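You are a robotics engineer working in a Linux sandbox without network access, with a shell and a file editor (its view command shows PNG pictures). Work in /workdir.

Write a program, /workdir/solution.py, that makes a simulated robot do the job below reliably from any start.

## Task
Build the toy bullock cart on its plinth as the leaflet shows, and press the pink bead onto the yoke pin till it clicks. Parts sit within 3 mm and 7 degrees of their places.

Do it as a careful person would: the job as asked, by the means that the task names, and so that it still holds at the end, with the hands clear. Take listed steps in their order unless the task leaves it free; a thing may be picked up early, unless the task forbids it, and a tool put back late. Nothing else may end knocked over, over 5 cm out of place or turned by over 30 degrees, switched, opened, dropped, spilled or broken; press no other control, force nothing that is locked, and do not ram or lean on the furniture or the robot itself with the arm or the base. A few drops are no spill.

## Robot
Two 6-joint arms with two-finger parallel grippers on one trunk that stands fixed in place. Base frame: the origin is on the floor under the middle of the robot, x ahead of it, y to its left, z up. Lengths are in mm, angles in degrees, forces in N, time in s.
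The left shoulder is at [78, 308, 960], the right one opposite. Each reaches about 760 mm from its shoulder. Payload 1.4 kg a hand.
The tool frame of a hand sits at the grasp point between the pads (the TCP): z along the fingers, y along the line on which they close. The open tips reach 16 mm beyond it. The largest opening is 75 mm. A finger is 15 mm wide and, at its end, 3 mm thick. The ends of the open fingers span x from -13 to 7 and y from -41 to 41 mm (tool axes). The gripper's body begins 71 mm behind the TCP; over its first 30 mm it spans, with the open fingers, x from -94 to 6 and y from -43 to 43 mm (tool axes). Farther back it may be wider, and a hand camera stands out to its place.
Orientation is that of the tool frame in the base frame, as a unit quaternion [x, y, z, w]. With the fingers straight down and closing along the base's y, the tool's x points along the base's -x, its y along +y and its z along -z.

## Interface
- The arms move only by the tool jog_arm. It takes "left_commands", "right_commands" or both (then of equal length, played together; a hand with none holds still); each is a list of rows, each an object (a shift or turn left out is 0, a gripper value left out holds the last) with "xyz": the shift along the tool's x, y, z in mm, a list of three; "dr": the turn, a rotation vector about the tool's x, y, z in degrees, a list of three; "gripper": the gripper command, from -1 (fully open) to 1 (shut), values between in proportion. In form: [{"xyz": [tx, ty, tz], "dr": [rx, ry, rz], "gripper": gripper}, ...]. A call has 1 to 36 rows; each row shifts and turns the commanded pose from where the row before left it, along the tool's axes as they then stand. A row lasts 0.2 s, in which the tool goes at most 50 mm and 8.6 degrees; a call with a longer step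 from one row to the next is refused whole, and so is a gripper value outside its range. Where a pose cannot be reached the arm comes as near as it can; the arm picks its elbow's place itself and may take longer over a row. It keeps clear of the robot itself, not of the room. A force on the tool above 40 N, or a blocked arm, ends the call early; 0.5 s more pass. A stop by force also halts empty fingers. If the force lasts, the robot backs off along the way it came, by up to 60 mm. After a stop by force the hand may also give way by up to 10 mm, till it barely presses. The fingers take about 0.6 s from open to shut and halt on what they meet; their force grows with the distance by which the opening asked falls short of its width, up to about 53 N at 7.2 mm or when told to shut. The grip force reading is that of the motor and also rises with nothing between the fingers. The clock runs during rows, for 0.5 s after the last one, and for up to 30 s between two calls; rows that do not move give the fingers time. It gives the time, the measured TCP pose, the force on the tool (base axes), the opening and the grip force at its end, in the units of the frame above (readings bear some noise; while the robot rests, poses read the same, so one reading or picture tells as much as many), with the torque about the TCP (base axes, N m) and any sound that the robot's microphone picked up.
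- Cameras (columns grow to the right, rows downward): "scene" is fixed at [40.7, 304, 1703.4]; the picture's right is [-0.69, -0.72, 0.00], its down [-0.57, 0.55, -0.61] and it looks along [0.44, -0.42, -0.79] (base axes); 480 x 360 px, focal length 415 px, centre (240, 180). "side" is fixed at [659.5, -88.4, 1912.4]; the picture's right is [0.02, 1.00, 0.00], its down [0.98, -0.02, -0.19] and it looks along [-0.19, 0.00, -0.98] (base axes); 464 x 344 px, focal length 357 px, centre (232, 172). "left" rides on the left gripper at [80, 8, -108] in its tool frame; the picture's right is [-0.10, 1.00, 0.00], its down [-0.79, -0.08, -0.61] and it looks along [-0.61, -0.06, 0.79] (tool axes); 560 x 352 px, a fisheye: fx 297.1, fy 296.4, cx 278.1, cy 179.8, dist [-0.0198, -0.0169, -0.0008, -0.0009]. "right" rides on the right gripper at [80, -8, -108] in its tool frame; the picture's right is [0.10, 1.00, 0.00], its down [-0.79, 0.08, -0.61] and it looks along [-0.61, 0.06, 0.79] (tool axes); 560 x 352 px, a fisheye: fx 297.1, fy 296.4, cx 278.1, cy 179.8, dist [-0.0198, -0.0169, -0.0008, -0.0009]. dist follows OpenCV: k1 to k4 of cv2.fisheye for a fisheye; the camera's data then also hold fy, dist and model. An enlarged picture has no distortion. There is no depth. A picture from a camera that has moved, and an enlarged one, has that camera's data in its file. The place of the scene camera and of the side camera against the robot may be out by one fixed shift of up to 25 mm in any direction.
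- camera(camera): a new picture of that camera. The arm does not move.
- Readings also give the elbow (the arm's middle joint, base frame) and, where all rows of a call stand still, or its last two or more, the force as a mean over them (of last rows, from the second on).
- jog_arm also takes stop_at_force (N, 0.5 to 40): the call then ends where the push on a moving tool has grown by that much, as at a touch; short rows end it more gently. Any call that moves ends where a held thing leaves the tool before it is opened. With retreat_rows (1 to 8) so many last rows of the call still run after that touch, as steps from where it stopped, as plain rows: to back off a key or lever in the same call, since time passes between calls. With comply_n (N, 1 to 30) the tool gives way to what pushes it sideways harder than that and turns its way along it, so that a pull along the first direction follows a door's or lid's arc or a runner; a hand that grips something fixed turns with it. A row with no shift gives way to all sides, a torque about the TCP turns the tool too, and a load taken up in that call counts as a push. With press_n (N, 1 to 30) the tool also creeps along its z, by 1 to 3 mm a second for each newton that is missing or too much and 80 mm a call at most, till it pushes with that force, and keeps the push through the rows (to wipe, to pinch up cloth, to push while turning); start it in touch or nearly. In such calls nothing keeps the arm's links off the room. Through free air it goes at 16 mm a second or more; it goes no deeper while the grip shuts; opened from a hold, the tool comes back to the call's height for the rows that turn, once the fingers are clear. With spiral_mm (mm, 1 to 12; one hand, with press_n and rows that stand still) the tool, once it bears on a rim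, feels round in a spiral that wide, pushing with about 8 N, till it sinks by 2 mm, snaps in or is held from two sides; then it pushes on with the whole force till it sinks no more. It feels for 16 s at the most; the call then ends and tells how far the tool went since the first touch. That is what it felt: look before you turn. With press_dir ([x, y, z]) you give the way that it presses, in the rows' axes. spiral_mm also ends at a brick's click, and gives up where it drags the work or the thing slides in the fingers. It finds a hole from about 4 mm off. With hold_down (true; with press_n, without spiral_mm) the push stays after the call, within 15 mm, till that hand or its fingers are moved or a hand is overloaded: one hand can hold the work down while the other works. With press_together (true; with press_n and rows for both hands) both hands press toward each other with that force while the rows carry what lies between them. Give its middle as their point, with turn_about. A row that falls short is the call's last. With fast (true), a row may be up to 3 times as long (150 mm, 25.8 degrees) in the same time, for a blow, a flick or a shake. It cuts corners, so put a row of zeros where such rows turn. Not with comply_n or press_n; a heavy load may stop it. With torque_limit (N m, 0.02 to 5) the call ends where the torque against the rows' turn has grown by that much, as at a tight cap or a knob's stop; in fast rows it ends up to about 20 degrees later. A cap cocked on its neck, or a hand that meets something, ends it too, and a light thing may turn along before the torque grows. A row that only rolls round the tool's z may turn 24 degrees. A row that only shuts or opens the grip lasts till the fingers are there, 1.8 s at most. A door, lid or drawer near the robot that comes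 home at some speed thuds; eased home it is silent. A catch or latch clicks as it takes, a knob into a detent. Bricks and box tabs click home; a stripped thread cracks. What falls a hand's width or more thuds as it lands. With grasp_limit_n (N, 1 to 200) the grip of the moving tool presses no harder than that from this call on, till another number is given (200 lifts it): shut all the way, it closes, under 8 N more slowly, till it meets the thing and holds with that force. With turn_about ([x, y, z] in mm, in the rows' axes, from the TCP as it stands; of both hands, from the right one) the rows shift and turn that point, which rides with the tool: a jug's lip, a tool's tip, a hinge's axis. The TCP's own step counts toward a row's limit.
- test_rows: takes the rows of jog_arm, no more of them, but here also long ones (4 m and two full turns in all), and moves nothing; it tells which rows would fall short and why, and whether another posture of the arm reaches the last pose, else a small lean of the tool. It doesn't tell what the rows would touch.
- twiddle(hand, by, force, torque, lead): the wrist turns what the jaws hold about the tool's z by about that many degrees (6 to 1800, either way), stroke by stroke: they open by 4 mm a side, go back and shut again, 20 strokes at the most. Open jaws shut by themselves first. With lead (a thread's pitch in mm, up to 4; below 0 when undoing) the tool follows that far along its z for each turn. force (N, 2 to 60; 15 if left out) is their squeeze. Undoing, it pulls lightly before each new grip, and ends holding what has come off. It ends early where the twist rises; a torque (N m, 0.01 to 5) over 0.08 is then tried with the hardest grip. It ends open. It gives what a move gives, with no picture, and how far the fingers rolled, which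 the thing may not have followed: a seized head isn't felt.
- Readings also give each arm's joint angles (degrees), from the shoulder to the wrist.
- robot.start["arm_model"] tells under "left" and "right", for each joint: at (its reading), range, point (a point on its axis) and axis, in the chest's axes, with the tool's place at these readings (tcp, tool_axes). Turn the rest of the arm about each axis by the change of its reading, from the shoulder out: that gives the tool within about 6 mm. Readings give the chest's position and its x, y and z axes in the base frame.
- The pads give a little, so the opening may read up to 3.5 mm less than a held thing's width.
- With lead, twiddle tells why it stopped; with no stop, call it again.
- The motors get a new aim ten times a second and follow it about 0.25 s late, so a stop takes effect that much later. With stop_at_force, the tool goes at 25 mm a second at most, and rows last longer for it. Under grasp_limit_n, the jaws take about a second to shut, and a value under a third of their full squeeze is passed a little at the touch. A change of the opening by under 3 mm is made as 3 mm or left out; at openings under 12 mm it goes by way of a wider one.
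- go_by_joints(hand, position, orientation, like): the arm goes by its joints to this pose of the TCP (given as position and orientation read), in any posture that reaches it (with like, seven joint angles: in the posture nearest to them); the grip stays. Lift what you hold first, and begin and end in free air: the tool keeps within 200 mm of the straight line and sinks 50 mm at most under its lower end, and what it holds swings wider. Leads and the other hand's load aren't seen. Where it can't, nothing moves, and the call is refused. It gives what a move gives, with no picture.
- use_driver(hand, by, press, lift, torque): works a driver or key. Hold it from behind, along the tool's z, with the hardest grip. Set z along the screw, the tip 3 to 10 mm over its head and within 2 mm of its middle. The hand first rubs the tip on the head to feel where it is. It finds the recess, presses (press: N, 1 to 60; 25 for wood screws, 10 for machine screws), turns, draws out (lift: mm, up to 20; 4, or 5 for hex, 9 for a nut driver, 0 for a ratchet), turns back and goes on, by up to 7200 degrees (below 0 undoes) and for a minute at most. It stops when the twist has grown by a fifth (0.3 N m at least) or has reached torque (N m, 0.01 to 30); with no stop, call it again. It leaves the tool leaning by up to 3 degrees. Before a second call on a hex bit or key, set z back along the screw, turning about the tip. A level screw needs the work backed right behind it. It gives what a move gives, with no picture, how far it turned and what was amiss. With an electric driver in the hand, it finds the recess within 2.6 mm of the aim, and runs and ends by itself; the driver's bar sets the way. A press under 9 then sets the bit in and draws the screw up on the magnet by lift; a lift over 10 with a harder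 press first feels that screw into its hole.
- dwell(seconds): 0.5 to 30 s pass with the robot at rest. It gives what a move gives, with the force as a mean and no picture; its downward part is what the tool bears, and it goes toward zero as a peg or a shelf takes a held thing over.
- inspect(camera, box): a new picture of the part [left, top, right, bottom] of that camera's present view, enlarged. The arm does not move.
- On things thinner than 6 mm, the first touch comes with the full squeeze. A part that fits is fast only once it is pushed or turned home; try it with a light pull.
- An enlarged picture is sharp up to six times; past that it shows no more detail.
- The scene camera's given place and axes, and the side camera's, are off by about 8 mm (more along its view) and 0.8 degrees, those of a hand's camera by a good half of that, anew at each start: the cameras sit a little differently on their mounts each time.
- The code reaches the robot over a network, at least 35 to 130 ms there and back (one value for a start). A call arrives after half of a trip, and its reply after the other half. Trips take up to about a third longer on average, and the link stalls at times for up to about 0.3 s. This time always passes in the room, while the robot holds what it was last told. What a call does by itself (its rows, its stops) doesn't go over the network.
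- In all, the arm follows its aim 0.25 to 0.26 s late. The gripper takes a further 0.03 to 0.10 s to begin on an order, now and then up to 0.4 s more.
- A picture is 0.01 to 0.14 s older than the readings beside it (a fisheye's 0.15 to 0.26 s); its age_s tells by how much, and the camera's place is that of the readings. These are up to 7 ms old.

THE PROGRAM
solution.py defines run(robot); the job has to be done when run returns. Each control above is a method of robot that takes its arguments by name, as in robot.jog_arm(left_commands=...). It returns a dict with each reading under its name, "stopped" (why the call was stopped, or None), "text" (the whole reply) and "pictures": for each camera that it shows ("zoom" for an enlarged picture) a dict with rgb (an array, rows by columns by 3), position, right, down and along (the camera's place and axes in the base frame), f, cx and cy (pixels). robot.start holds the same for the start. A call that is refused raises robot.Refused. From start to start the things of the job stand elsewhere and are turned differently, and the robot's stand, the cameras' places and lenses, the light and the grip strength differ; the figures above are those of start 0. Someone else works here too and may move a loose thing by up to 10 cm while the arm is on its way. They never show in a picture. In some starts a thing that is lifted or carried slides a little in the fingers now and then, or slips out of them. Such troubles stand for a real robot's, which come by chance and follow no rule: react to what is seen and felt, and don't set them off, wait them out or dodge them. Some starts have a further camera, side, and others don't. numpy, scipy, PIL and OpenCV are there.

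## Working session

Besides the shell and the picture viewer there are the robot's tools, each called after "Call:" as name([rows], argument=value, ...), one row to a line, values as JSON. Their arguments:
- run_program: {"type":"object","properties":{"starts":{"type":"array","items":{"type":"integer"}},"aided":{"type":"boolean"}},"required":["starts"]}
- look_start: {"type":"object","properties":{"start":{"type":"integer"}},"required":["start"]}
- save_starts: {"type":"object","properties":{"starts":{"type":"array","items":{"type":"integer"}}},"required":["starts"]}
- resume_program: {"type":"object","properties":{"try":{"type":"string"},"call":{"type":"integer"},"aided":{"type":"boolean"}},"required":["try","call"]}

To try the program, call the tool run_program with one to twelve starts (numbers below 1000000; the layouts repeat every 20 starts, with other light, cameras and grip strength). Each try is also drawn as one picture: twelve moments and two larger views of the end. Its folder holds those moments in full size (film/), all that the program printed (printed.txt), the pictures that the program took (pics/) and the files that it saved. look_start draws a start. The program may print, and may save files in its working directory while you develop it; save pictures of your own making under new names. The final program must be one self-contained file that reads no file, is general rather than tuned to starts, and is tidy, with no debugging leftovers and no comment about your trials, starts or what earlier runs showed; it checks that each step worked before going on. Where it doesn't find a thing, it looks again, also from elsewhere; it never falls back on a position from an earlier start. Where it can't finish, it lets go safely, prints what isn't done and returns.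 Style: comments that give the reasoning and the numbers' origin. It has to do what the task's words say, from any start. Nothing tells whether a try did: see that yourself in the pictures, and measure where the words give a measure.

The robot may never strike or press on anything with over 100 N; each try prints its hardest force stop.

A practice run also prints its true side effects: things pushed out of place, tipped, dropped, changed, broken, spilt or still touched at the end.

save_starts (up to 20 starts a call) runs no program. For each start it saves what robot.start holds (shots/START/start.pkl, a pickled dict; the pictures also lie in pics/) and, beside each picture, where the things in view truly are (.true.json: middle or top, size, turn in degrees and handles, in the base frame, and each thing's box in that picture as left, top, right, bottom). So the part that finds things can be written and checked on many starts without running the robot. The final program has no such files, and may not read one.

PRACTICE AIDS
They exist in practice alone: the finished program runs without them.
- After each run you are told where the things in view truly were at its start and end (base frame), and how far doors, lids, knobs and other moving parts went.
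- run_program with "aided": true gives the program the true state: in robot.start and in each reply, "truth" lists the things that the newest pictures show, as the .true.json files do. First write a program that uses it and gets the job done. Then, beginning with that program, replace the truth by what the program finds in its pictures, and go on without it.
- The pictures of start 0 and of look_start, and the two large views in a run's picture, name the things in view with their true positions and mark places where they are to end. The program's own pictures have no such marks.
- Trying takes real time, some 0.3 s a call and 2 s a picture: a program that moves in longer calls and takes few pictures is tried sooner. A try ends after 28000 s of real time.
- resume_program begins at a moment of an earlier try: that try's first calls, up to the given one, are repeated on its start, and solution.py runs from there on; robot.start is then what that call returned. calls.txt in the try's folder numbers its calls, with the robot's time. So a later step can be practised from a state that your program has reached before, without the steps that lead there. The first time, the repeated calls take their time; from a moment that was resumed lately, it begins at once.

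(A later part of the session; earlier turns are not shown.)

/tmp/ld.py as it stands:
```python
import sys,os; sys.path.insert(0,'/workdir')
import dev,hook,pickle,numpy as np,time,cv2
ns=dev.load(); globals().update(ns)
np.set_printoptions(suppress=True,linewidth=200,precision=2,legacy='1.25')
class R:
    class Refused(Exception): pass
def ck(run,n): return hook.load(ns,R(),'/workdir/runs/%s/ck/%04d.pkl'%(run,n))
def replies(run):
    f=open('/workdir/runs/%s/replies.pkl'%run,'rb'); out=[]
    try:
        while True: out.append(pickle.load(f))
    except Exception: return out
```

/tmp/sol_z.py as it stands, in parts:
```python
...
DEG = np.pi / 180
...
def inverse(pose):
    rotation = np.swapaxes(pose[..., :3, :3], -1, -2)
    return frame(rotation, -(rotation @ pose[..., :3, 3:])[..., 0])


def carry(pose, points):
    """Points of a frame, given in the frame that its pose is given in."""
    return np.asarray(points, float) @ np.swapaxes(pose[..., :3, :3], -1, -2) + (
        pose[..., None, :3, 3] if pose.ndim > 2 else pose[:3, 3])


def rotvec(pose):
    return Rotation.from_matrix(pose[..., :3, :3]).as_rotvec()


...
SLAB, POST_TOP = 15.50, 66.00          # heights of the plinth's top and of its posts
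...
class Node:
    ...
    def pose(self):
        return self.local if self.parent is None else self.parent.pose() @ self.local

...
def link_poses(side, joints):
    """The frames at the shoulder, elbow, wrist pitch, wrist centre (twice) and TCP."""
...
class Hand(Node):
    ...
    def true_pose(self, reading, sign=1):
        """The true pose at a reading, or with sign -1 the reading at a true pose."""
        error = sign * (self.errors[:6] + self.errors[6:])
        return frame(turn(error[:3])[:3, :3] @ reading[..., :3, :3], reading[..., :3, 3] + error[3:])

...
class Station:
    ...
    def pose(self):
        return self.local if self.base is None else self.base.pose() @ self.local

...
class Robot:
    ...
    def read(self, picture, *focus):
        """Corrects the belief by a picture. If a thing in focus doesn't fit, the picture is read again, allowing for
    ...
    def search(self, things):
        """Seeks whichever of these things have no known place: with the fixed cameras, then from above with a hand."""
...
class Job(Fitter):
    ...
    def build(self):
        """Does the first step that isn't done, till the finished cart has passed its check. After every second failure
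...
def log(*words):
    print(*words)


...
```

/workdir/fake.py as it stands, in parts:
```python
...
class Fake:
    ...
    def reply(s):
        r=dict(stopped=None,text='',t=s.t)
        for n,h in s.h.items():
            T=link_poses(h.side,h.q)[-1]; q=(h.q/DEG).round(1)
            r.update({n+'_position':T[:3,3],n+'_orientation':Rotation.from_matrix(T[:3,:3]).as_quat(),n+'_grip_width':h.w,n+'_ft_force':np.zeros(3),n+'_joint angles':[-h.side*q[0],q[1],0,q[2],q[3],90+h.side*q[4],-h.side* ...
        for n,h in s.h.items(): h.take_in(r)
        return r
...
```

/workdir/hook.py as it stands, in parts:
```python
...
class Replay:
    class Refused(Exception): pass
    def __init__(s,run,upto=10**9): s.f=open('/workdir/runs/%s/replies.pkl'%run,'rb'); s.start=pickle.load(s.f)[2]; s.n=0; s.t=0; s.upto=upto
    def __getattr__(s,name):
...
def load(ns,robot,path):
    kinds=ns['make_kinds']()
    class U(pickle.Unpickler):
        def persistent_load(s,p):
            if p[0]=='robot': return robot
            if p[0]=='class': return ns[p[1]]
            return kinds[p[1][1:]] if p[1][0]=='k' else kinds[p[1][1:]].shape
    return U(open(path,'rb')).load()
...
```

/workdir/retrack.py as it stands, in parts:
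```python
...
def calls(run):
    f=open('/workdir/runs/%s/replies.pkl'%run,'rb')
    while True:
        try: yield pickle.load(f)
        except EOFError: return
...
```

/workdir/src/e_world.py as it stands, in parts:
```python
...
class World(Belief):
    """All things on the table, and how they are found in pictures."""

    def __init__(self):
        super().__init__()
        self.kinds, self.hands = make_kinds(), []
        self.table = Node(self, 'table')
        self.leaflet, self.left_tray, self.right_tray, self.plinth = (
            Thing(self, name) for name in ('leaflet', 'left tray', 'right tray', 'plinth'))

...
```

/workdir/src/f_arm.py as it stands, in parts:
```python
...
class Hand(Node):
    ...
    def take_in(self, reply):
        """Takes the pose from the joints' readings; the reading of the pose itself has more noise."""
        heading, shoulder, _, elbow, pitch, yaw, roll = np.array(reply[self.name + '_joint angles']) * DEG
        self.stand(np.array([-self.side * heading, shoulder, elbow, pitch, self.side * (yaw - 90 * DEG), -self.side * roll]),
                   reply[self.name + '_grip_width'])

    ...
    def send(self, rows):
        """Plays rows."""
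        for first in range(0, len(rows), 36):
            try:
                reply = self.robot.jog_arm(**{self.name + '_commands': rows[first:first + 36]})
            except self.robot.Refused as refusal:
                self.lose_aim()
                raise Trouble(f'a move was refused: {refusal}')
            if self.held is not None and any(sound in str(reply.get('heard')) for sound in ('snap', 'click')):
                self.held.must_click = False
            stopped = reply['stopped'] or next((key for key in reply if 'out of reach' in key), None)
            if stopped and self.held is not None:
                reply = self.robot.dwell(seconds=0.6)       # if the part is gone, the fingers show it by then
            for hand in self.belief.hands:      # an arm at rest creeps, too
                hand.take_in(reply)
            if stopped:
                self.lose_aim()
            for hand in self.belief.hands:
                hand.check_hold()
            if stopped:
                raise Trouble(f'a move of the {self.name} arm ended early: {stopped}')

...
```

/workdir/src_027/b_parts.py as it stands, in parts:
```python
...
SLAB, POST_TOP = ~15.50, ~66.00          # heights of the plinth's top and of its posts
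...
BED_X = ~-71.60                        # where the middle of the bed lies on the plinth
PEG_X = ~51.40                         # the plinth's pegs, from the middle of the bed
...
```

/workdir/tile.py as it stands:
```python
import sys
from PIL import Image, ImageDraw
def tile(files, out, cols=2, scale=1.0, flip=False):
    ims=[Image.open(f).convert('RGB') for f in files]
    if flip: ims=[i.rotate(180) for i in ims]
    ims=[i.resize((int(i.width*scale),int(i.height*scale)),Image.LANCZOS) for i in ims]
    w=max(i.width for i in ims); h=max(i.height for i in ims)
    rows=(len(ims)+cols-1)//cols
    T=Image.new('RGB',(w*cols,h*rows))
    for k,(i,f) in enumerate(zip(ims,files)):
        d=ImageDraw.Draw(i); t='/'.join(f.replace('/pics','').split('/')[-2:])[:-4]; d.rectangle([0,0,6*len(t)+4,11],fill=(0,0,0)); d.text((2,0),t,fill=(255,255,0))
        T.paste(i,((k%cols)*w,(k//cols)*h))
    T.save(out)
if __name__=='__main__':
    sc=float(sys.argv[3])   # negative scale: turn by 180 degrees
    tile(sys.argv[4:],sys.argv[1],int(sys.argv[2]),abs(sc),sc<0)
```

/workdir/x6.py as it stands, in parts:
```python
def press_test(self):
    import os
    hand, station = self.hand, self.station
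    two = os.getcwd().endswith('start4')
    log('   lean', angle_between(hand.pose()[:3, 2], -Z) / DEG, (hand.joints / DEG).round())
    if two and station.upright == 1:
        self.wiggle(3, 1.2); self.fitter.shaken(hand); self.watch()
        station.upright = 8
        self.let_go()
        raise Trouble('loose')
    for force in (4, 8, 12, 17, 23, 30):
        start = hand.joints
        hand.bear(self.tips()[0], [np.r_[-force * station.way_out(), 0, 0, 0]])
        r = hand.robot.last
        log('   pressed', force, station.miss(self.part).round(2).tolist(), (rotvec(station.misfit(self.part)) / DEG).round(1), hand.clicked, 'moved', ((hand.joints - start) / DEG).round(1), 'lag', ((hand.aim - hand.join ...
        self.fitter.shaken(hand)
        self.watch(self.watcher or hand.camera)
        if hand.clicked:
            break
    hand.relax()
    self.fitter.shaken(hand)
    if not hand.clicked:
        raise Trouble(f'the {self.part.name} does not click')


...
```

```bash
cd /workdir; cat > /tmp/a2.py <<'E'
exec(open('/tmp/ld.py').read())
import sys
run,a,b,h=sys.argv[1],int(sys.argv[2]),int(sys.argv[3]),sys.argv[4]
rs=replies(run); side=1 if h=='left' else -1
for i in range(a,b+1):
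    n,k,rep=rs[i]
    x=np.array(rep[h+'_joint angles']); q=np.array([-side*x[0],x[1],x[3],x[4],side*(x[5]-90),-side*x[6]])
    print(i,n,len(k.get(h+'_commands',[])),'q',q.round(1),'p',np.round(rep[h+'_position'],1),'F',np.round(rep[h+'_ft_force']),'w',rep[h+'_grip_width'],rep.get('heard') or '')
E
python /tmp/a2.py 028_start33 26 38 left; python /tmp/a2.py 028_start33 43 66 right; python tile.py v/t.png 3 0.6 runs/028_start33/o/00{28,34,41,46,53,60}.jpg
```

```text
43 jog_arm 22 q [18.2 61.  55.4 61.3 30.1 94.1] p [504.4 -26.3 836.6] F [-8. -3.  1.] w 30.2 Traceback (most recent call last):
  File "/tmp/a2.py", line 7, in <module>
    x=np.array(rep[h+'_joint angles']); q=np.array([-side*x[0],x[1],x[3],x[4],side*(x[5]-90),-side*x[6]])
               ~~~^^^^^^^^^^^^^^^^^^^
KeyError: 'left_joint angles'
Traceback (most recent call last):
  File "/tmp/a2.py", line 7, in <module>
    x=np.array(rep[h+'_joint angles']); q=np.array([-side*x[0],x[1],x[3],x[4],side*(x[5]-90),-side*x[6]])
               ~~~^^^^^^^^^^^^^^^^^^^
KeyError: 'right_joint angles'
Traceback (most recent call last):
  File "/workdir/tile.py", line 16, in <module>
    tile(sys.argv[4:],sys.argv[1],int(sys.argv[2]),abs(sc),sc<0)
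    ~~~~^^^^^^^^^^^^^^^^^^^^^^^^^^^^^^^^^^^^^^^^^^^^^^^^^^^^^^^^
  File "/workdir/tile.py", line 4, in tile
    ims=[Image.open(f).convert('RGB') for f in files]
         ~~~~~~~~~~^^^
FileNotFoundError: [Errno 2] No such file or directory: 'runs/028_start33/o/0034.jpg'
```

View /workdir/v/t.png

```text
The path /workdir/v/t.png does not exist. Please provide a valid path.
```

```bash
cd /workdir; sed -i "s/    x=np.array(rep/    if n=='inspect': continue\n    x=np.array(rep/" /tmp/a2.py; cp /tmp/a2.py q.py; python q.py 028_start33 26 38 left; python q.py 028_start33 43 66 right; python tile.py v/t.png 3 0.6 runs/028_start33/o/00{28,41,46,53,60,78}.jpg
```

```text
27 jog_arm 10 q [-46.4  63.4  57.4  51.1  29.  105.2] p [515.5  -7.7 809.1] F [-5.  6.  2.] w 30.0 
29 jog_arm 4 q [-46.4  63.3  57.4  50.9  29.  105.1] p [515.9  -8.1 809.8] F [ 3. -3.  0.] w 30.0 
30 jog_arm 4 q [-46.4  63.4  58.1  50.7  28.8 105.2] p [513.6  -6.1 805.3] F [-2.  1.  0.] w 30.0 
31 jog_arm 4 q [-46.4  63.4  57.2  50.8  28.3 105.2] p [515.8 -10.  808.9] F [ 3. -3.  1.] w 30.0 
32 jog_arm 4 q [-46.4  63.4  57.2  50.8  28.3 104.3] p [515.6  -9.5 808.9] F [ 0. -0. -0.] w 30.0 
33 jog_arm 4 q [-46.3  63.4  58.2  50.7  28.3 104. ] p [512.4  -5.4 804. ] F [-4.  4. -0.] w 30.0 
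34 jog_arm 4 q [-46.3  63.4  57.1  51.   27.9 103.9] p [515.1  -9.5 808.7] F [ 2. -2.  0.] w 30.0 
35 jog_arm 3 q [-46.3  63.4  57.1  51.   27.9 103.9] p [515.4  -9.3 808.8] F [-1.  1.  0.] w 15.1 
36 jog_arm 6 q [-46.3  61.5  53.4  57.9  27.3 103.6] p [512.   -7.8 837.8] F [-0.  0. -0.] w 0.0 
37 dwell 0 q [-46.3  61.5  53.4  57.9  27.3 103.6] p [512.   -7.8 837.7] F [ 0. -1.  1.] w 0.0 
38 jog_arm 3 q [-46.3  61.5  53.4  57.9  27.3 103.6] p [511.9  -8.1 837.7] F [-0.  0.  0.] w 12.9 
43 jog_arm 22 q [18.2 61.  55.4 61.3 30.1 94.1] p [504.4 -26.3 836.6] F [-8. -3.  1.] w 30.2 
45 jog_arm 9 q [19.5 66.3 53.1 57.7 31.1 97.1] p [508.5 -10.  804.6] F [-0.  1.  2.] w 30.2 
47 jog_arm 4 q [20.1 66.2 53.9 56.7 31.2 97. ] p [505.8  -5.8 802.3] F [5. 2. 0.] w 30.2 
48 jog_arm 4 q [20.  66.2 54.1 56.5 31.3 96.9] p [505.7  -5.6 802.3] F [ 2.  1. -0.] w 30.2 
49 jog_arm 4 q [19.9 65.7 55.  55.5 31.9 96.9] p [505.9  -5.6 803. ] F [ 1. -1.  0.] w 30.2 
50 jog_arm 4 q [19.7 65.5 55.6 54.9 33.  96.8] p [506.   -5.3 805.2] F [3. 2. 2.] w 30.2 
51 jog_arm 4 q [19.5 65.3 56.2 54.3 34.2 96.7] p [506.3  -4.9 807.3] F [-0. -0.  1.] w 30.2 
52 jog_arm 4 q [19.2 64.8 57.5 52.8 35.4 96.7] p [506.6  -4.8 809.3] F [4. 0. 3.] w 30.2 
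54 jog_arm 4 q [19.  64.2 58.9 51.3 36.5 96.7] p [506.8  -4.5 811.5] F [ 2. -1.  3.] w 30.2 
55 jog_arm 4 q [18.8 64.2 58.9 51.2 37.  96.7] p [507.2  -4.9 812. ] F [-1. -0.  2.] w 30.2 
56 jog_arm 4 q [18.6 64.3 59.  51.1 38.2 96.6] p [507.1  -4.1 814.1] F [ 1. -0.  3.] w 30.2 
57 jog_arm 4 q [18.3 64.3 59.2 50.7 39.9 96.6] p [507.6  -4.1 816.9] F [ 3. -0.  5.] w 30.2 
58 jog_arm 4 q [18.  64.5 59.2 50.6 41.6 96.6] p [507.6  -4.3 819.2] F [-4. -1.  6.] w 30.2 
59 jog_arm 4 q [17.7 64.7 59.3 50.2 43.2 96.6] p [508.4  -4.3 821.5] F [ 0. -2.  8.] w 30.2 
61 jog_arm 4 q [17.  65.3 59.1 49.8 45.8 96.6] p [510.6  -5.6 824. ] F [-6. -4. 10.] w 30.2 
62 jog_arm 4 q [16.5 66.1 58.3 49.8 46.7 96.5] p [513.8  -7.8 823.2] F [-2. -2.  7.] w 30.2 
63 jog_arm 4 q [16.6 66.4 57.6 50.5 46.7 96.4] p [513.4  -6.9 823.3] F [-1. -5. 10.] w 30.2 
64 jog_arm 4 q [16.7 66.4 57.6 50.5 46.7 96.4] p [513.2  -6.7 823.3] F [-3. -6.  8.] w 30.2 
65 jog_arm 1 q [16.6 66.4 57.6 50.5 46.7 96.4] p [513.9  -7.1 824. ] F [ 3. -2.  6.] w 30.2 
66 jog_arm 3 q [16.6 66.3 57.6 50.6 46.7 96.4] p [513.5  -7.4 823.8] F [ 1. -2.  6.] w 38.9 
```

View /workdir/v/t.png

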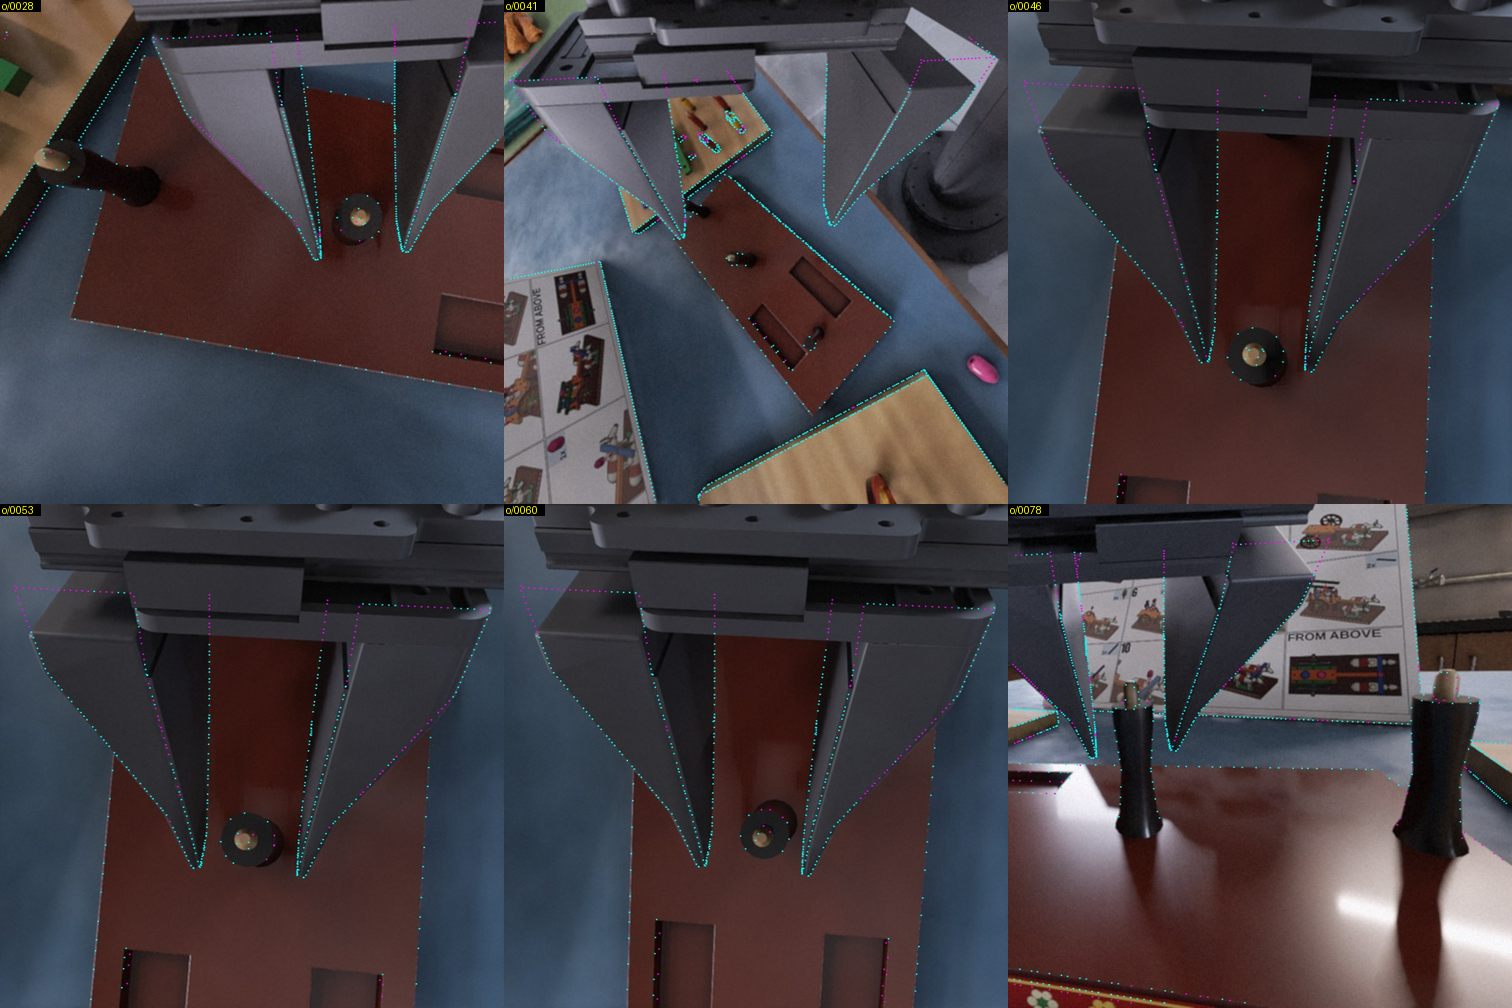

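```bash
cd /workdir; grep -n "def finger_spans" -A32 src/b_parts.py; grep -n "def plinth_shape" -A22 src/b_parts.py; grep -n "^PEG_X\|PEG_X.*=\|BED_X.*=" src/b_parts.py; cat > /tmp/a3.py <<'E'
exec(open('/tmp/ld.py').read())
job=ck('028_start33',67); W=job.world; h=job.hands[1]
for q in ([19.5,66.3,53.1,57.7,31.1,97.1],[20.1,66.2,53.9,56.7,31.2,97.],[19.2,64.8,57.5,52.8,35.4,96.7],[17.7,64.7,59.3,50.2,43.2,96.6],[16.7,66.4,57.6,50.5,46.7,96.4]):
    T=h.true_pose(link_poses(-1,np.array(q)*DEG)[-1])
    print(carry(inverse(T)@W.plinth.pose(),np.array([[BED_X+PEG_X,0,POST_TOP+8.7],[BED_X-PEG_X,0,POST_TOP+8.7],[BED_X-PEG_X,0,POST_TOP]])).round(1).tolist())
E
python /tmp/a3.py
```

```text
183:def finger_spans(z):
184-    return [np.interp(z, FINGER[:, 0], span) for span in FINGER.T[1:]]
185-
186-
187-def finger_shape(side):
188-    rings = [[(x, side * y, level[0]) for x in level[1:3] for y in level[3:]] for level in FINGER]
189-    return Shape([Block('grey', low + high) for low, high in zip(rings, rings[1:])], 1, 3)
190-
191-
192-def palm_shape():
193-    """The gripper's body, with the camera on its stalk and the motor that rolls it."""
194-    return Shape([box('grey', (-94, 6), (-50, 50), (-90, -71)), rod('grey', (-44, 0, -90), (-44, 0, -200), 29),
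195-                  box('grey', (-20, 76), (-9, 9), (-124, -114))], 8, 8)
196-
197-
198-def leaflet_shape():
199-    """A board that leans back on a stand. The origin is the middle of its lower edge."""
200-    wide, back, high = ~210.00, ~143.00, ~270.00
201-    return Shape([Block('paper', [(x + thick, y, z) for x, z in ((0, 0), (back, high)) for thick in (0, 3) for y in (-wide, wide)]),
202-                  box('paper', (3, ~190.00), (-wide, wide), (0, 3))], 4, 8)
50:def plinth_shape():
51-    (long, wide), half_x, half_y = PLINTH_HALF, ~35.50, ~13.50
52-    back, front = POCKET_X - half_x, POCKET_X + half_x
53-    solids = [box('maroon', (-long, back), (-wide, wide), (0, SLAB)), box('maroon', (front, long), (-wide, wide), (0, SLAB)),
54-              box('maroon', (back, front), (-wide, wide), (0, POCKET_FLOOR))]
55-    for ys in ((-wide, -POCKET_Y - half_y), (half_y - POCKET_Y, POCKET_Y - half_y), (POCKET_Y + half_y, wide)):
56-        solids.append(box('maroon', (back, front), ys, (POCKET_FLOOR, SLAB)))
57-    for side, zs in itertools.product((1, -1), ((~0.08, ~1.70), (~10.88, ~12.29))):       # lines of the painted band
58-        solids.append(box('peg', (-135, 135), (side * wide, side * (wide + 0.05)), zs))
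59-    for x in (BED_X - PEG_X, BED_X + PEG_X):
60-        solids.append(Lathe('black', [(~9.19, SLAB), (~7.63, ~21.39), (~5.84, ~39.26), (~7.64, ~58.57), (~7.95, POST_TOP),
61-                                      (2.6, POST_TOP), (2.6, ~73.13, 'peg'), (1.5, 74.7, 'peg'), (0, 74.7, 'peg')], shift(x, 0, 0)))
62-    solids.append(Lathe('black', [(~6.29, SLAB), (~4.41, ~22.24), (~2.87, ~38.53), (~4.60, ~58.88), (~5.61, POST_TOP), (0, POST_TOP)],
63-                        shift(BED_X + YOKE_X, 0, 0)))
64-    return Shape(solids, 1.5, 3)
65-
66-
67-def bed_shape():
68-    (long, wide), pole, block, seat, stub, pin = DECK_HALF, ~5.12, ~7.51, ~3.01, ~4.87, ~2.46
69-    solids = [box('orange', (-long, long), (-wide, wide), (0, DECK)),
70-              box('orange', (long, 234 - long), (-pole, pole), (0, POLE_TOP)),
71-              box('maroon', (-block, block), (-BOLSTER, BOLSTER), (~-15.82, 0)),
72-              box('peg', (YOKE_X - seat, YOKE_X + seat), (-seat, seat), (POLE_TOP, SEAT_TOP)),
34:BED_X = ~-71.60                        # where the middle of the bed lies on the plinth
35:PEG_X = ~51.40                         # the plinth's pegs, from the middle of the bed
[[14.2, -1.2, -5.9], [-75.8, 0.1, -55.6], [-80.0, 0.1, -48.0]]
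[[10.5, 0.7, -10.6], [-79.4, 0.8, -60.5], [-83.6, 0.7, -52.9]]
[[7.4, -0.2, -4.6], [-78.5, 0.5, -61.1], [-83.3, 0.2, -53.8]]
[[-0.7, -2.3, 5.5], [-78.1, -0.2, -62.1], [-83.8, -0.5, -55.5]]
[[0.2, -6.5, 9.2], [-72.9, -3.3, -62.9], [-79.1, -3.6, -56.7]]
```

```bash
cd /workdir; sed -n 24,48p src/b_parts.py; sed -n 73,112p src/b_parts.py; cat > wh.py <<'E'
import re,sys,glob
for f in sorted(glob.glob('runs/*/log.txt')):
    if f[5:8]<sys.argv[1]: continue
    L=open(f).read().split('\n'); on=False; out=[]; last=None
    for i,l in enumerate(L):
        if ' fit wheel' in l: on=True; out.append('\n '+f[5:16]+' '+l.split(']')[0]+'] '); last=None
        elif on and ('CHECKPOINT' in l or ' pick ' in l or ' put ' in l or ' fit ' in l): on=False
        elif on:
            m=re.search(r'(stabbed|slid|wiggled|TROUBLE)',l)
            if m:
                if last: out.append(last); last=None
                out.append(' >'+m.group(1)[:4])
                g=re.search(r'lag \[(.*)\]',l)
                if g: v=g.group(1).split(); out.append('{%s %s}'%(v[0],v[4]))
            m=re.search(r'miss \[\[(.*?)\]\] was .*?\]\] \[(.*?)\]',l)
            if m: a=[float(x) for x in m.group(1).split(',')]; t=[float(x) for x in m.group(2).split()]; last='(%.1f %.1f %.1f|%.0f %.0f)'%(*a,*t[:2])
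        if not on and last: out.append(last); last=None
    print(''.join(out),end='')
E
python wh.py 024
```

```text
    'skin': (145, 85, 50, 0.3, 0.15),
    'grey': (66, 63, 62, 0.6, 0.08),
}
PAINT_NUMBER = {name: number for number, name in enumerate(PAINTS)}

TABLE_TOP = 740
TRAY_HEIGHT = 16
PLINTH_HALF = np.array([138, 64])
SLAB, POST_TOP = ~15.50, ~66.00          # heights of the plinth's top and of its posts
POCKET_X, POCKET_Y, POCKET_FLOOR = ~62.00, ~38.00, ~9.50
BED_X = ~-71.60                        # where the middle of the bed lies on the plinth
PEG_X = ~51.40                         # the plinth's pegs, from the middle of the bed
DECK, DECK_HALF = ~8.98, np.array([60, 30])       # thickness of the bed, and half its length and width
STAKE_X, STAKE_Y, RIDER_X = ~43.98, ~22.50, ~22.01
AXLE_Z, PIN_Y = ~-7.65, ~59.42            # the axle's height, and the cross holes in it
HUB, BOLSTER = ~9.90, ~30.08             # half the length of a hub, and of the block that it rests against
YOKE_X, POLE_TOP, SEAT_TOP = ~165.10, ~8.35, ~14.24
STAKE_TOP = ~39.83
BACK = ~47.55                          # height of the axis of a bullock's body


def peg(length, radius=2.5):
    """The profile of a peg with a pointed end, up to the shoulder at height 0."""
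    return [(0, -length, 'peg'), (~1.38, -length, 'peg'), (radius, ~1.46 - length, 'peg'), (radius, 0, 'peg')]

              Lathe('peg', [(pin, SEAT_TOP), (pin, ~23.26), (1.6, 25), (0, 25)], shift(YOKE_X, 0, 0))]
    for side in (1, -1):
        solids += [Lathe('peg', [(stub, BOLSTER), (stub, ~68.39), (3, 71), (0, 71)], along(side * Y, (0, 0, AXLE_Z))),
                   mouth((0, side * PIN_Y, AXLE_Z + stub - 0.1), ~2.08)]
        solids += [mouth((x, y, DECK), ~2.91) for x, y in ((side * PEG_X, 0), (side * RIDER_X, 0), (0, side * STAKE_Y),
                                                        (STAKE_X, side * STAKE_Y), (-STAKE_X, side * STAKE_Y))]
    return Shape(solids)


def wheel_shape():
    inner, side, tyre, outer, bore, nose, belly = ~33.83, ~3.97, ~2.99, ~41.34, ~6.40, ~8.27, ~10.69
    shoulder, lip = ~2.41, ~40.26
    solids = [Lathe('red', [(inner, -side), (lip, -side), (outer, -tyre), (outer, tyre, 'black'), (lip, side), (inner, side),
                            (inner, -side)]),
              Lathe('green', [(bore, -HUB), (nose, -HUB), (belly, -shoulder), (belly, shoulder), (nose, HUB), (bore, HUB),
                              (bore, -HUB)])]
    for angle in np.arange(8) * 45 * DEG:
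        way = np.array([np.cos(angle), np.sin(angle), 0])
        solids.append(rod('yellow', 10 * way, inner * way, ~2.17))
    return Shape(solids, 1.5)


def linchpin_shape():
    pin, length, top = ~1.88, ~10.96, ~18.18
    return Shape([Lathe('brass', [(0, -length), (~0.42, -length), (pin, ~-9.94), (pin, 0), (~4.73, 0), (~5.62, ~1.41), (~5.93, ~13.45),
                                  (~3.97, top), (0, top)])], 0.6, 1.5)


def stake_shape(paint):
    return Shape([Lathe(paint, peg(9) + [
        (~5.78, 0), (~5.82, ~3.99), (~4.70, ~7.69, 'black'), (~5.61, ~11.70), (~5.86, ~26.07), (~4.90, ~31.95), (~5.48, ~35.53, 'black'),
        (~5.53, ~35.59), (~6.02, STAKE_TOP), (~2.39, STAKE_TOP), (~2.59, ~48.97, 'peg'), (~0.62, 52, 'peg'), (0, 52, 'peg')])], 0.8, 2)


def churn_shape():
    return Shape([Lathe('blue', peg(9) + [
        (~7.89, 0), (~12.12, ~5.63), (~13.70, ~13.89), (~13.38, ~16.99, 'white'), (~12.13, ~21.99), (~5.98, ~30.43), (~6.81, ~35.01),
        (~9.11, ~39.53), (~9.47, ~45.95), (0, 47)])])



 025_start2/ [238 416/536] (1.2 1.2 42.7|-2 -3) >stab{0.3 0.1}(0.6 0.1 32.8|0 -4) >slid{0.8 4.8}(1.2 -0.2 26.5|-0 -6) >wigg(1.0 -0.0 25.2|-1 -5) >wigg(0.7 0.1 0.9|-1 -0)
 025_start2/ [296 500/724] (-1.6 3.7 48.8|3 -1) >stab{-0.5 0.}(-0.6 -0.2 34.4|6 -3) >slid{-0.4 0.3}(-0.5 0.3 0.6|0 0)
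 026_start13 [117 196/259] (0.4 -1.1 43.7|-1 -2) >stab{-0.2 0.1}(-0.2 0.5 31.0|-1 -1) >slid{-1.5 -2.8}(-0.2 0.1 29.5|-0 10) >wigg(-0.7 0.1 28.4|-1 8) >wigg(0.1 -0.5 29.2|-3 6) >TROU
 026_start13 [146 242/347] (-0.0 -0.8 45.1|0 -3) >stab{-0.3 0.2}(0.1 0.3 30.9|-0 -3) >slid{-1. -0.9}(-0.5 0.1 11.6|-0 3) >wigg(-0.5 -0.0 0.7|-1 -0)
 026_start13 [190 297/443] (0.2 -1.2 43.5|-0 3) >stab{0.4 -0.2}(1.1 -0.9 32.1|-1 0) >slid{1.4 3.2}(1.2 0.1 26.7|0 -4) >wigg(0.8 -0.3 1.7|-1 1) >wigg(0.5 0.1 1.5|-0 0)
 028_start29 [216 415/623] (-1.7 1.2 43.4|-2 -5) >stab{-0.4 -0.7}(0.2 0.5 30.4|-1 -7) >slid{-0.5 -0.7}(0.4 0.5 3.0|-0 -3) >slid{-0.4 -1.1}(-0.6 0.1 1.2|-1 -0)
 028_start29 [245 454/693] (5.0 -4.4 80.2|-2 2) >TROU
 028_start29 [250 472/717] (0.5 -2.7 67.7|-0 5) >TROU
 028_start29 [268 508/761] (7.8 -2.8 74.9|-1 3) >TROU
 028_start29 [272 516/773] (1.2 1.7 64.9|-0 5) >TROU >TROU
 028_start33 [290 535/784] (-0.4 -1.5 46.0|0 -7) >stab{-0.5 -0.}(-0.1 0.3 33.7|-1 -7) >slid{-1.5 -3.6}(-0.6 0.8 27.9|1 2) >slid{-0.7 -1.5}(0.2 0.6 9.0|0 -3) >wigg(-0.6 0.4 1.2|0 -0)
 028_start33 [344 608/884] (0.2 -1.3 48.4|-0 6) >stab{0.5 -0.1}(-0.3 -0.5 33.5|-2 2) >slid{1.8 4.7}(-0.0 -0.5 30.8|0 -2) >slid{1.7 4.5}(0.2 0.3 33.0|0 -2) >wigg(-0.2 0.1 32.9|-0 -1) >wigg(-0.3 0.2 29.5|-5 9) >TROU
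 028_start33 [371 665/985] (-0.7 0.7 49.0|0 7) >TROU
 028_start33 [622 1131/1586] (-0.4 0.4 11.3|-1 0) >slid{0. -2.7}(0.6 -0.1 6.8|-0 -3) >slid{-0.7 -0.5}(0.7 -0.1 6.4|0 -3) >wigg(-0.4 -0.7 1.7|-2 1) >wigg(-0.3 -0.1 1.5|-0 0)
 fake_start1 [217 277/171] (0.3 3.7 44.4|-0 1) >stab{0.3 0.1}(-0.6 1.0 28.8|-0 3) >slid{0.3 -0.7}(0.7 -1.0 -0.4|0 -0)
 fake_start1 [243 317/187] (1.1 2.9 49.2|0 -1) >stab{-0.2 0.7}(-0.8 -0.3 27.5|2 -5) >slid{-0.2 0.6}(-0.2 0.5 -2.9|0 -0) >TROU
 fake_start1 [277 361/206] (-0.3 0.5 -3.4|0 -0) >TROU >TROU
 fake_start1 [108 150/46] (-0.5 -1.4 47.1|-1 -0) >stab{0.2 0.4}(-0.9 2.0 29.7|-1 2) >slid{0.3 -0.5}(-0.0 1.8 -1.3|0 -0)
 fake_start1 [133 189/54] (-0.1 -1.4 47.8|0 -2) >stab{-0.1 0.1}(-0.7 0.7 27.5|-1 -2) >slid{-0.4 0.7}(0.3 0.3 -1.1|0 -0)
 fake_start9 [211 345/149] (-0.3 1.7 45.5|-1 -5) >stab{0.1 -0.4}(-1.2 -1.3 28.6|-2 -6) >slid{-0.1 0.5}(-0.2 -1.6 -2.4|-0 -5) >TROU
 fake_start9 [240 390/164] (-0.2 -1.6 -2.0|-0 -5)
 fake_start9 [253 412/170] (0.2 -2.9 43.3|1 7) >stab{0.4 0.}(-0.8 -0.6 29.9|0 7) >slid{0.6 -0.5}(0.9 -2.0 -0.7|0 5)
```

```bash
cd /workdir; cat > raw.py <<'E'
"""raw.py RUN scale cols crop(l,t,r,b as fractions or -) calls... -> v/t.png of the raw zoom pictures"""
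import sys,pickle,numpy as np,cv2
run,scale,cols,crop=sys.argv[1],float(sys.argv[2]),int(sys.argv[3]),sys.argv[4]; want=list(map(int,sys.argv[5:]))
f=open('/workdir/runs/%s/replies.pkl'%run,'rb'); ims=[]
for i in range(max(want)+1):
    n,k,r=pickle.load(f)
    if i in want:
        im=list(r['pictures'].values())[0]['rgb']
        if k.get('camera') in('left','right'): im=im[::-1,::-1]
        if crop!='-':
            l,t,rr,b=map(float,crop.split(',')); H,W=im.shape[:2]; im=im[int(t*H):int(b*H),int(l*W):int(rr*W)]
        im=cv2.resize(np.ascontiguousarray(im),None,fx=scale,fy=scale,interpolation=cv2.INTER_CUBIC); im=np.uint8(255*(im/255)**0.8)
        cv2.putText(im,str(i),(4,16),0,0.6,(255,255,0),2); ims.append(im)
H=max(i.shape[0] for i in ims); W=max(i.shape[1] for i in ims); out=np.zeros((H*(-(-len(ims)//cols)),W*cols,3),np.uint8)
for j,im in enumerate(ims): out[j//cols*H:,j%cols*W:][:im.shape[0],:im.shape[1]]=im
cv2.imwrite('/workdir/v/t.png',out[...,::-1])
E
python raw.py 028_start33 0.9 3 - 356 357 359 360 365 366; python q.py 028_start33 352 370 left
```

```text
352 jog_arm 4 q [-48.3  51.7  60.1  63.2   6.6 -12.6] p [369.9 -33.6 845.4] F [-2.  4. -1.] w 7.0 
355 jog_arm 8 q [-46.2  51.6  60.9  62.7   6.6 -12.2] p [381.1 -20.3 842.4] F [ 6. -7.  0.] w 7.0 
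358 jog_arm 11 q [-45.1  48.7  66.1  58.4   5.3  -8.3] p [384.9 -12.9 841.9] F [ 3. -9.  1.] w 7.0 
361 jog_arm 23 q [-45.9  49.1  66.2  58.2   7.4  -8.5] p [384.2 -13.5 839.5] F [ 2. -8.  0.] w 7.0 
364 jog_arm 28 q [-45.8  49.   66.2  58.7   7.7  -8.2] p [384.4  -9.8 840.1] F [-2. -3. -0.] w 7.0 
367 jog_arm 35 q [-44.8  48.9  66.   60.2  11.5  -7.1] p [394.4   6.9 844. ] F [ 3. -8.  2.] w 7.0 
370 jog_arm 7 q [-47.6  50.2  64.   61.9  14.3 -10.4] p [383.7  -5.4 843.5] F [-3.  8. -1.] w 7.0 
```

View /workdir/v/t.png

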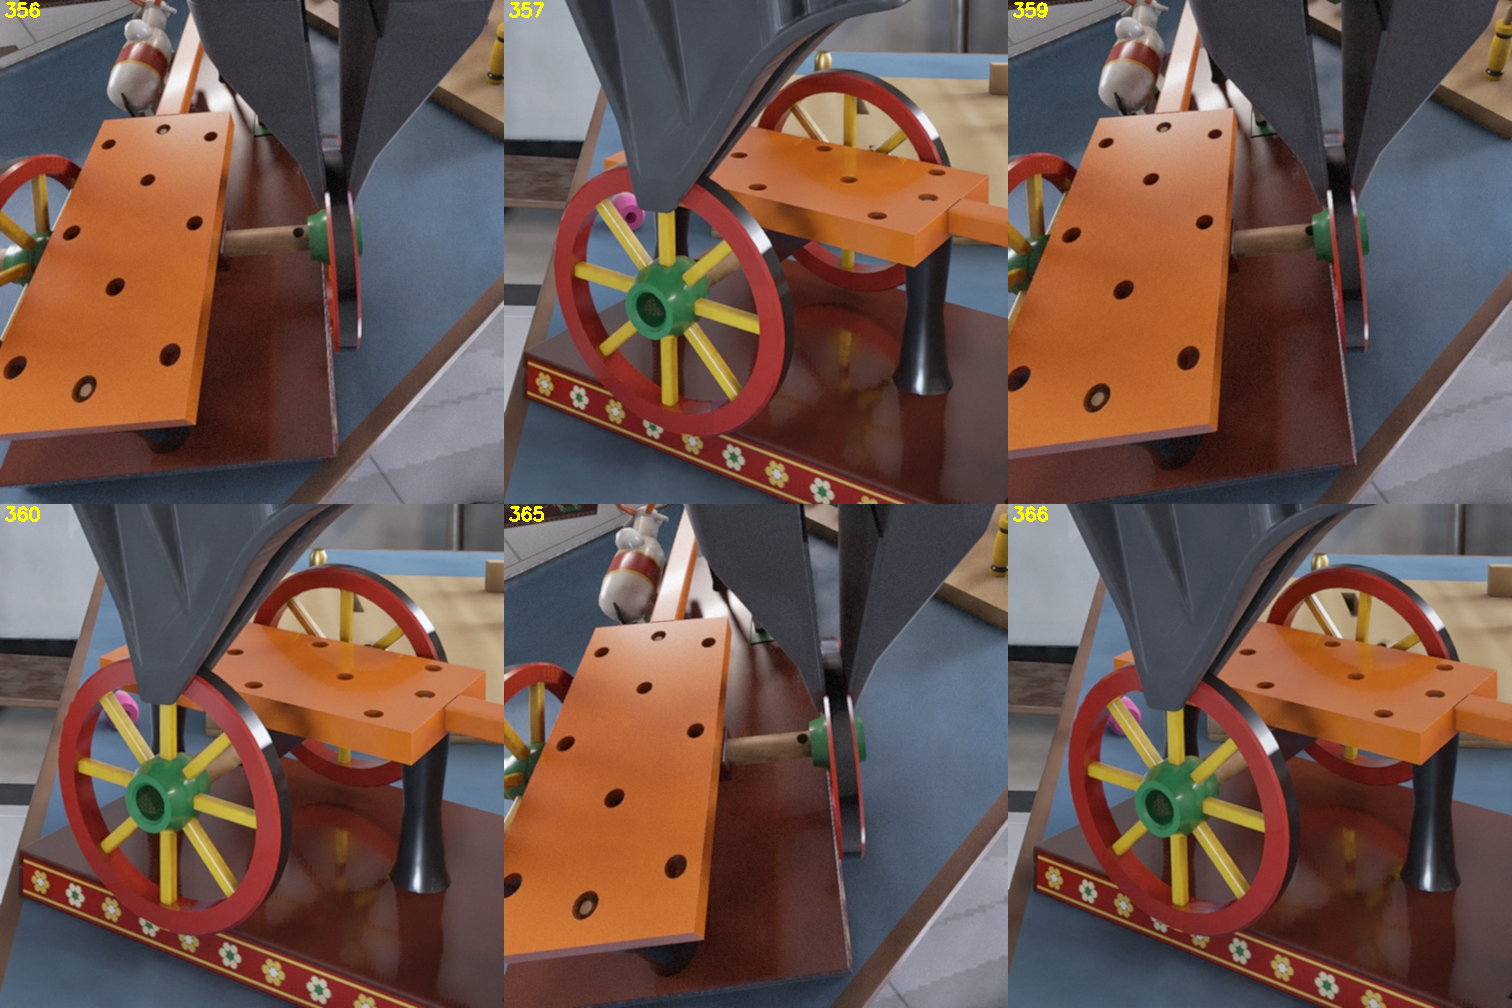

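```bash
cd /workdir; cat rp.py; cat > /tmp/a4.py <<'E'
exec(open('/tmp/ld.py').read())
def after(run,c,upto):
    rob=hook.Replay(run,upto)
    for _ in range(c): pickle.load(rob.f)
    rob.n=c; job=hook.load(ns,rob,'/workdir/runs/%s/ck/%04d.pkl'%(run,c)); ns['log']=lambda *w:None
    try: job.build()
    except EOFError as e: print('  end',e)
    return job
for c,u in ((277,325),(335,357),(335,360),(335,366)):
    job=after('028_start33',c,u); W=job.world; w=job.hands[0].held; P=inverse(W.plinth.pose())
    pts=carry(P@w.pose(),w.shape.points); low=pts[pts[:,2]<SLAB+.5]
    print(u,'bed roll',(rotvec(P@W.bed.pose())/DEG).round(1),'wheel low z %.1f'%pts[:,2].min(),'nearest |y| of what is below the top',abs(low[:,1]).min(initial=99).round(1))
E
timeout 500 python /tmp/a4.py
```

```text
import sys,pickle,numpy as np
run=sys.argv[1]; a,b=int(sys.argv[2]),int(sys.argv[3]); f=open('/workdir/runs/%s/replies.pkl'%run,'rb'); base=int(sys.argv[4]) if len(sys.argv)>4 else 0
for n in range(base,b+1):
    try: name,k,r=pickle.load(f)
    except EOFError: break
    if n>=a and name!='inspect' and name!='start':
        h='left' if 'left_commands' in k else 'right'; rows=k[h+'_commands']
        extra=[l for l in r['text'].split('\n') if not l.startswith(('t:','left_','right_','chest','left joints','right joints'))]
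        print(n,h,len(rows),r[h+'_position'],r[h+'_joint angles'],r[h+'_ft_force'],r[h+'_grip_width'],extra)
  end 
325 bed roll [-1.6  0.1 -0. ] wheel low z 15.2 nearest |y| of what is below the top 64.6
  end 
357 bed roll [ 4.   0.1 -0.3] wheel low z 12.5 nearest |y| of what is below the top 65.2
  end 
360 bed roll [ 4.9 -0.1 -0.2] wheel low z 12.0 nearest |y| of what is below the top 64.6
  end 
366 bed roll [ 5.8 -0.1 -0.1] wheel low z 10.7 nearest |y| of what is below the top 65.1
```

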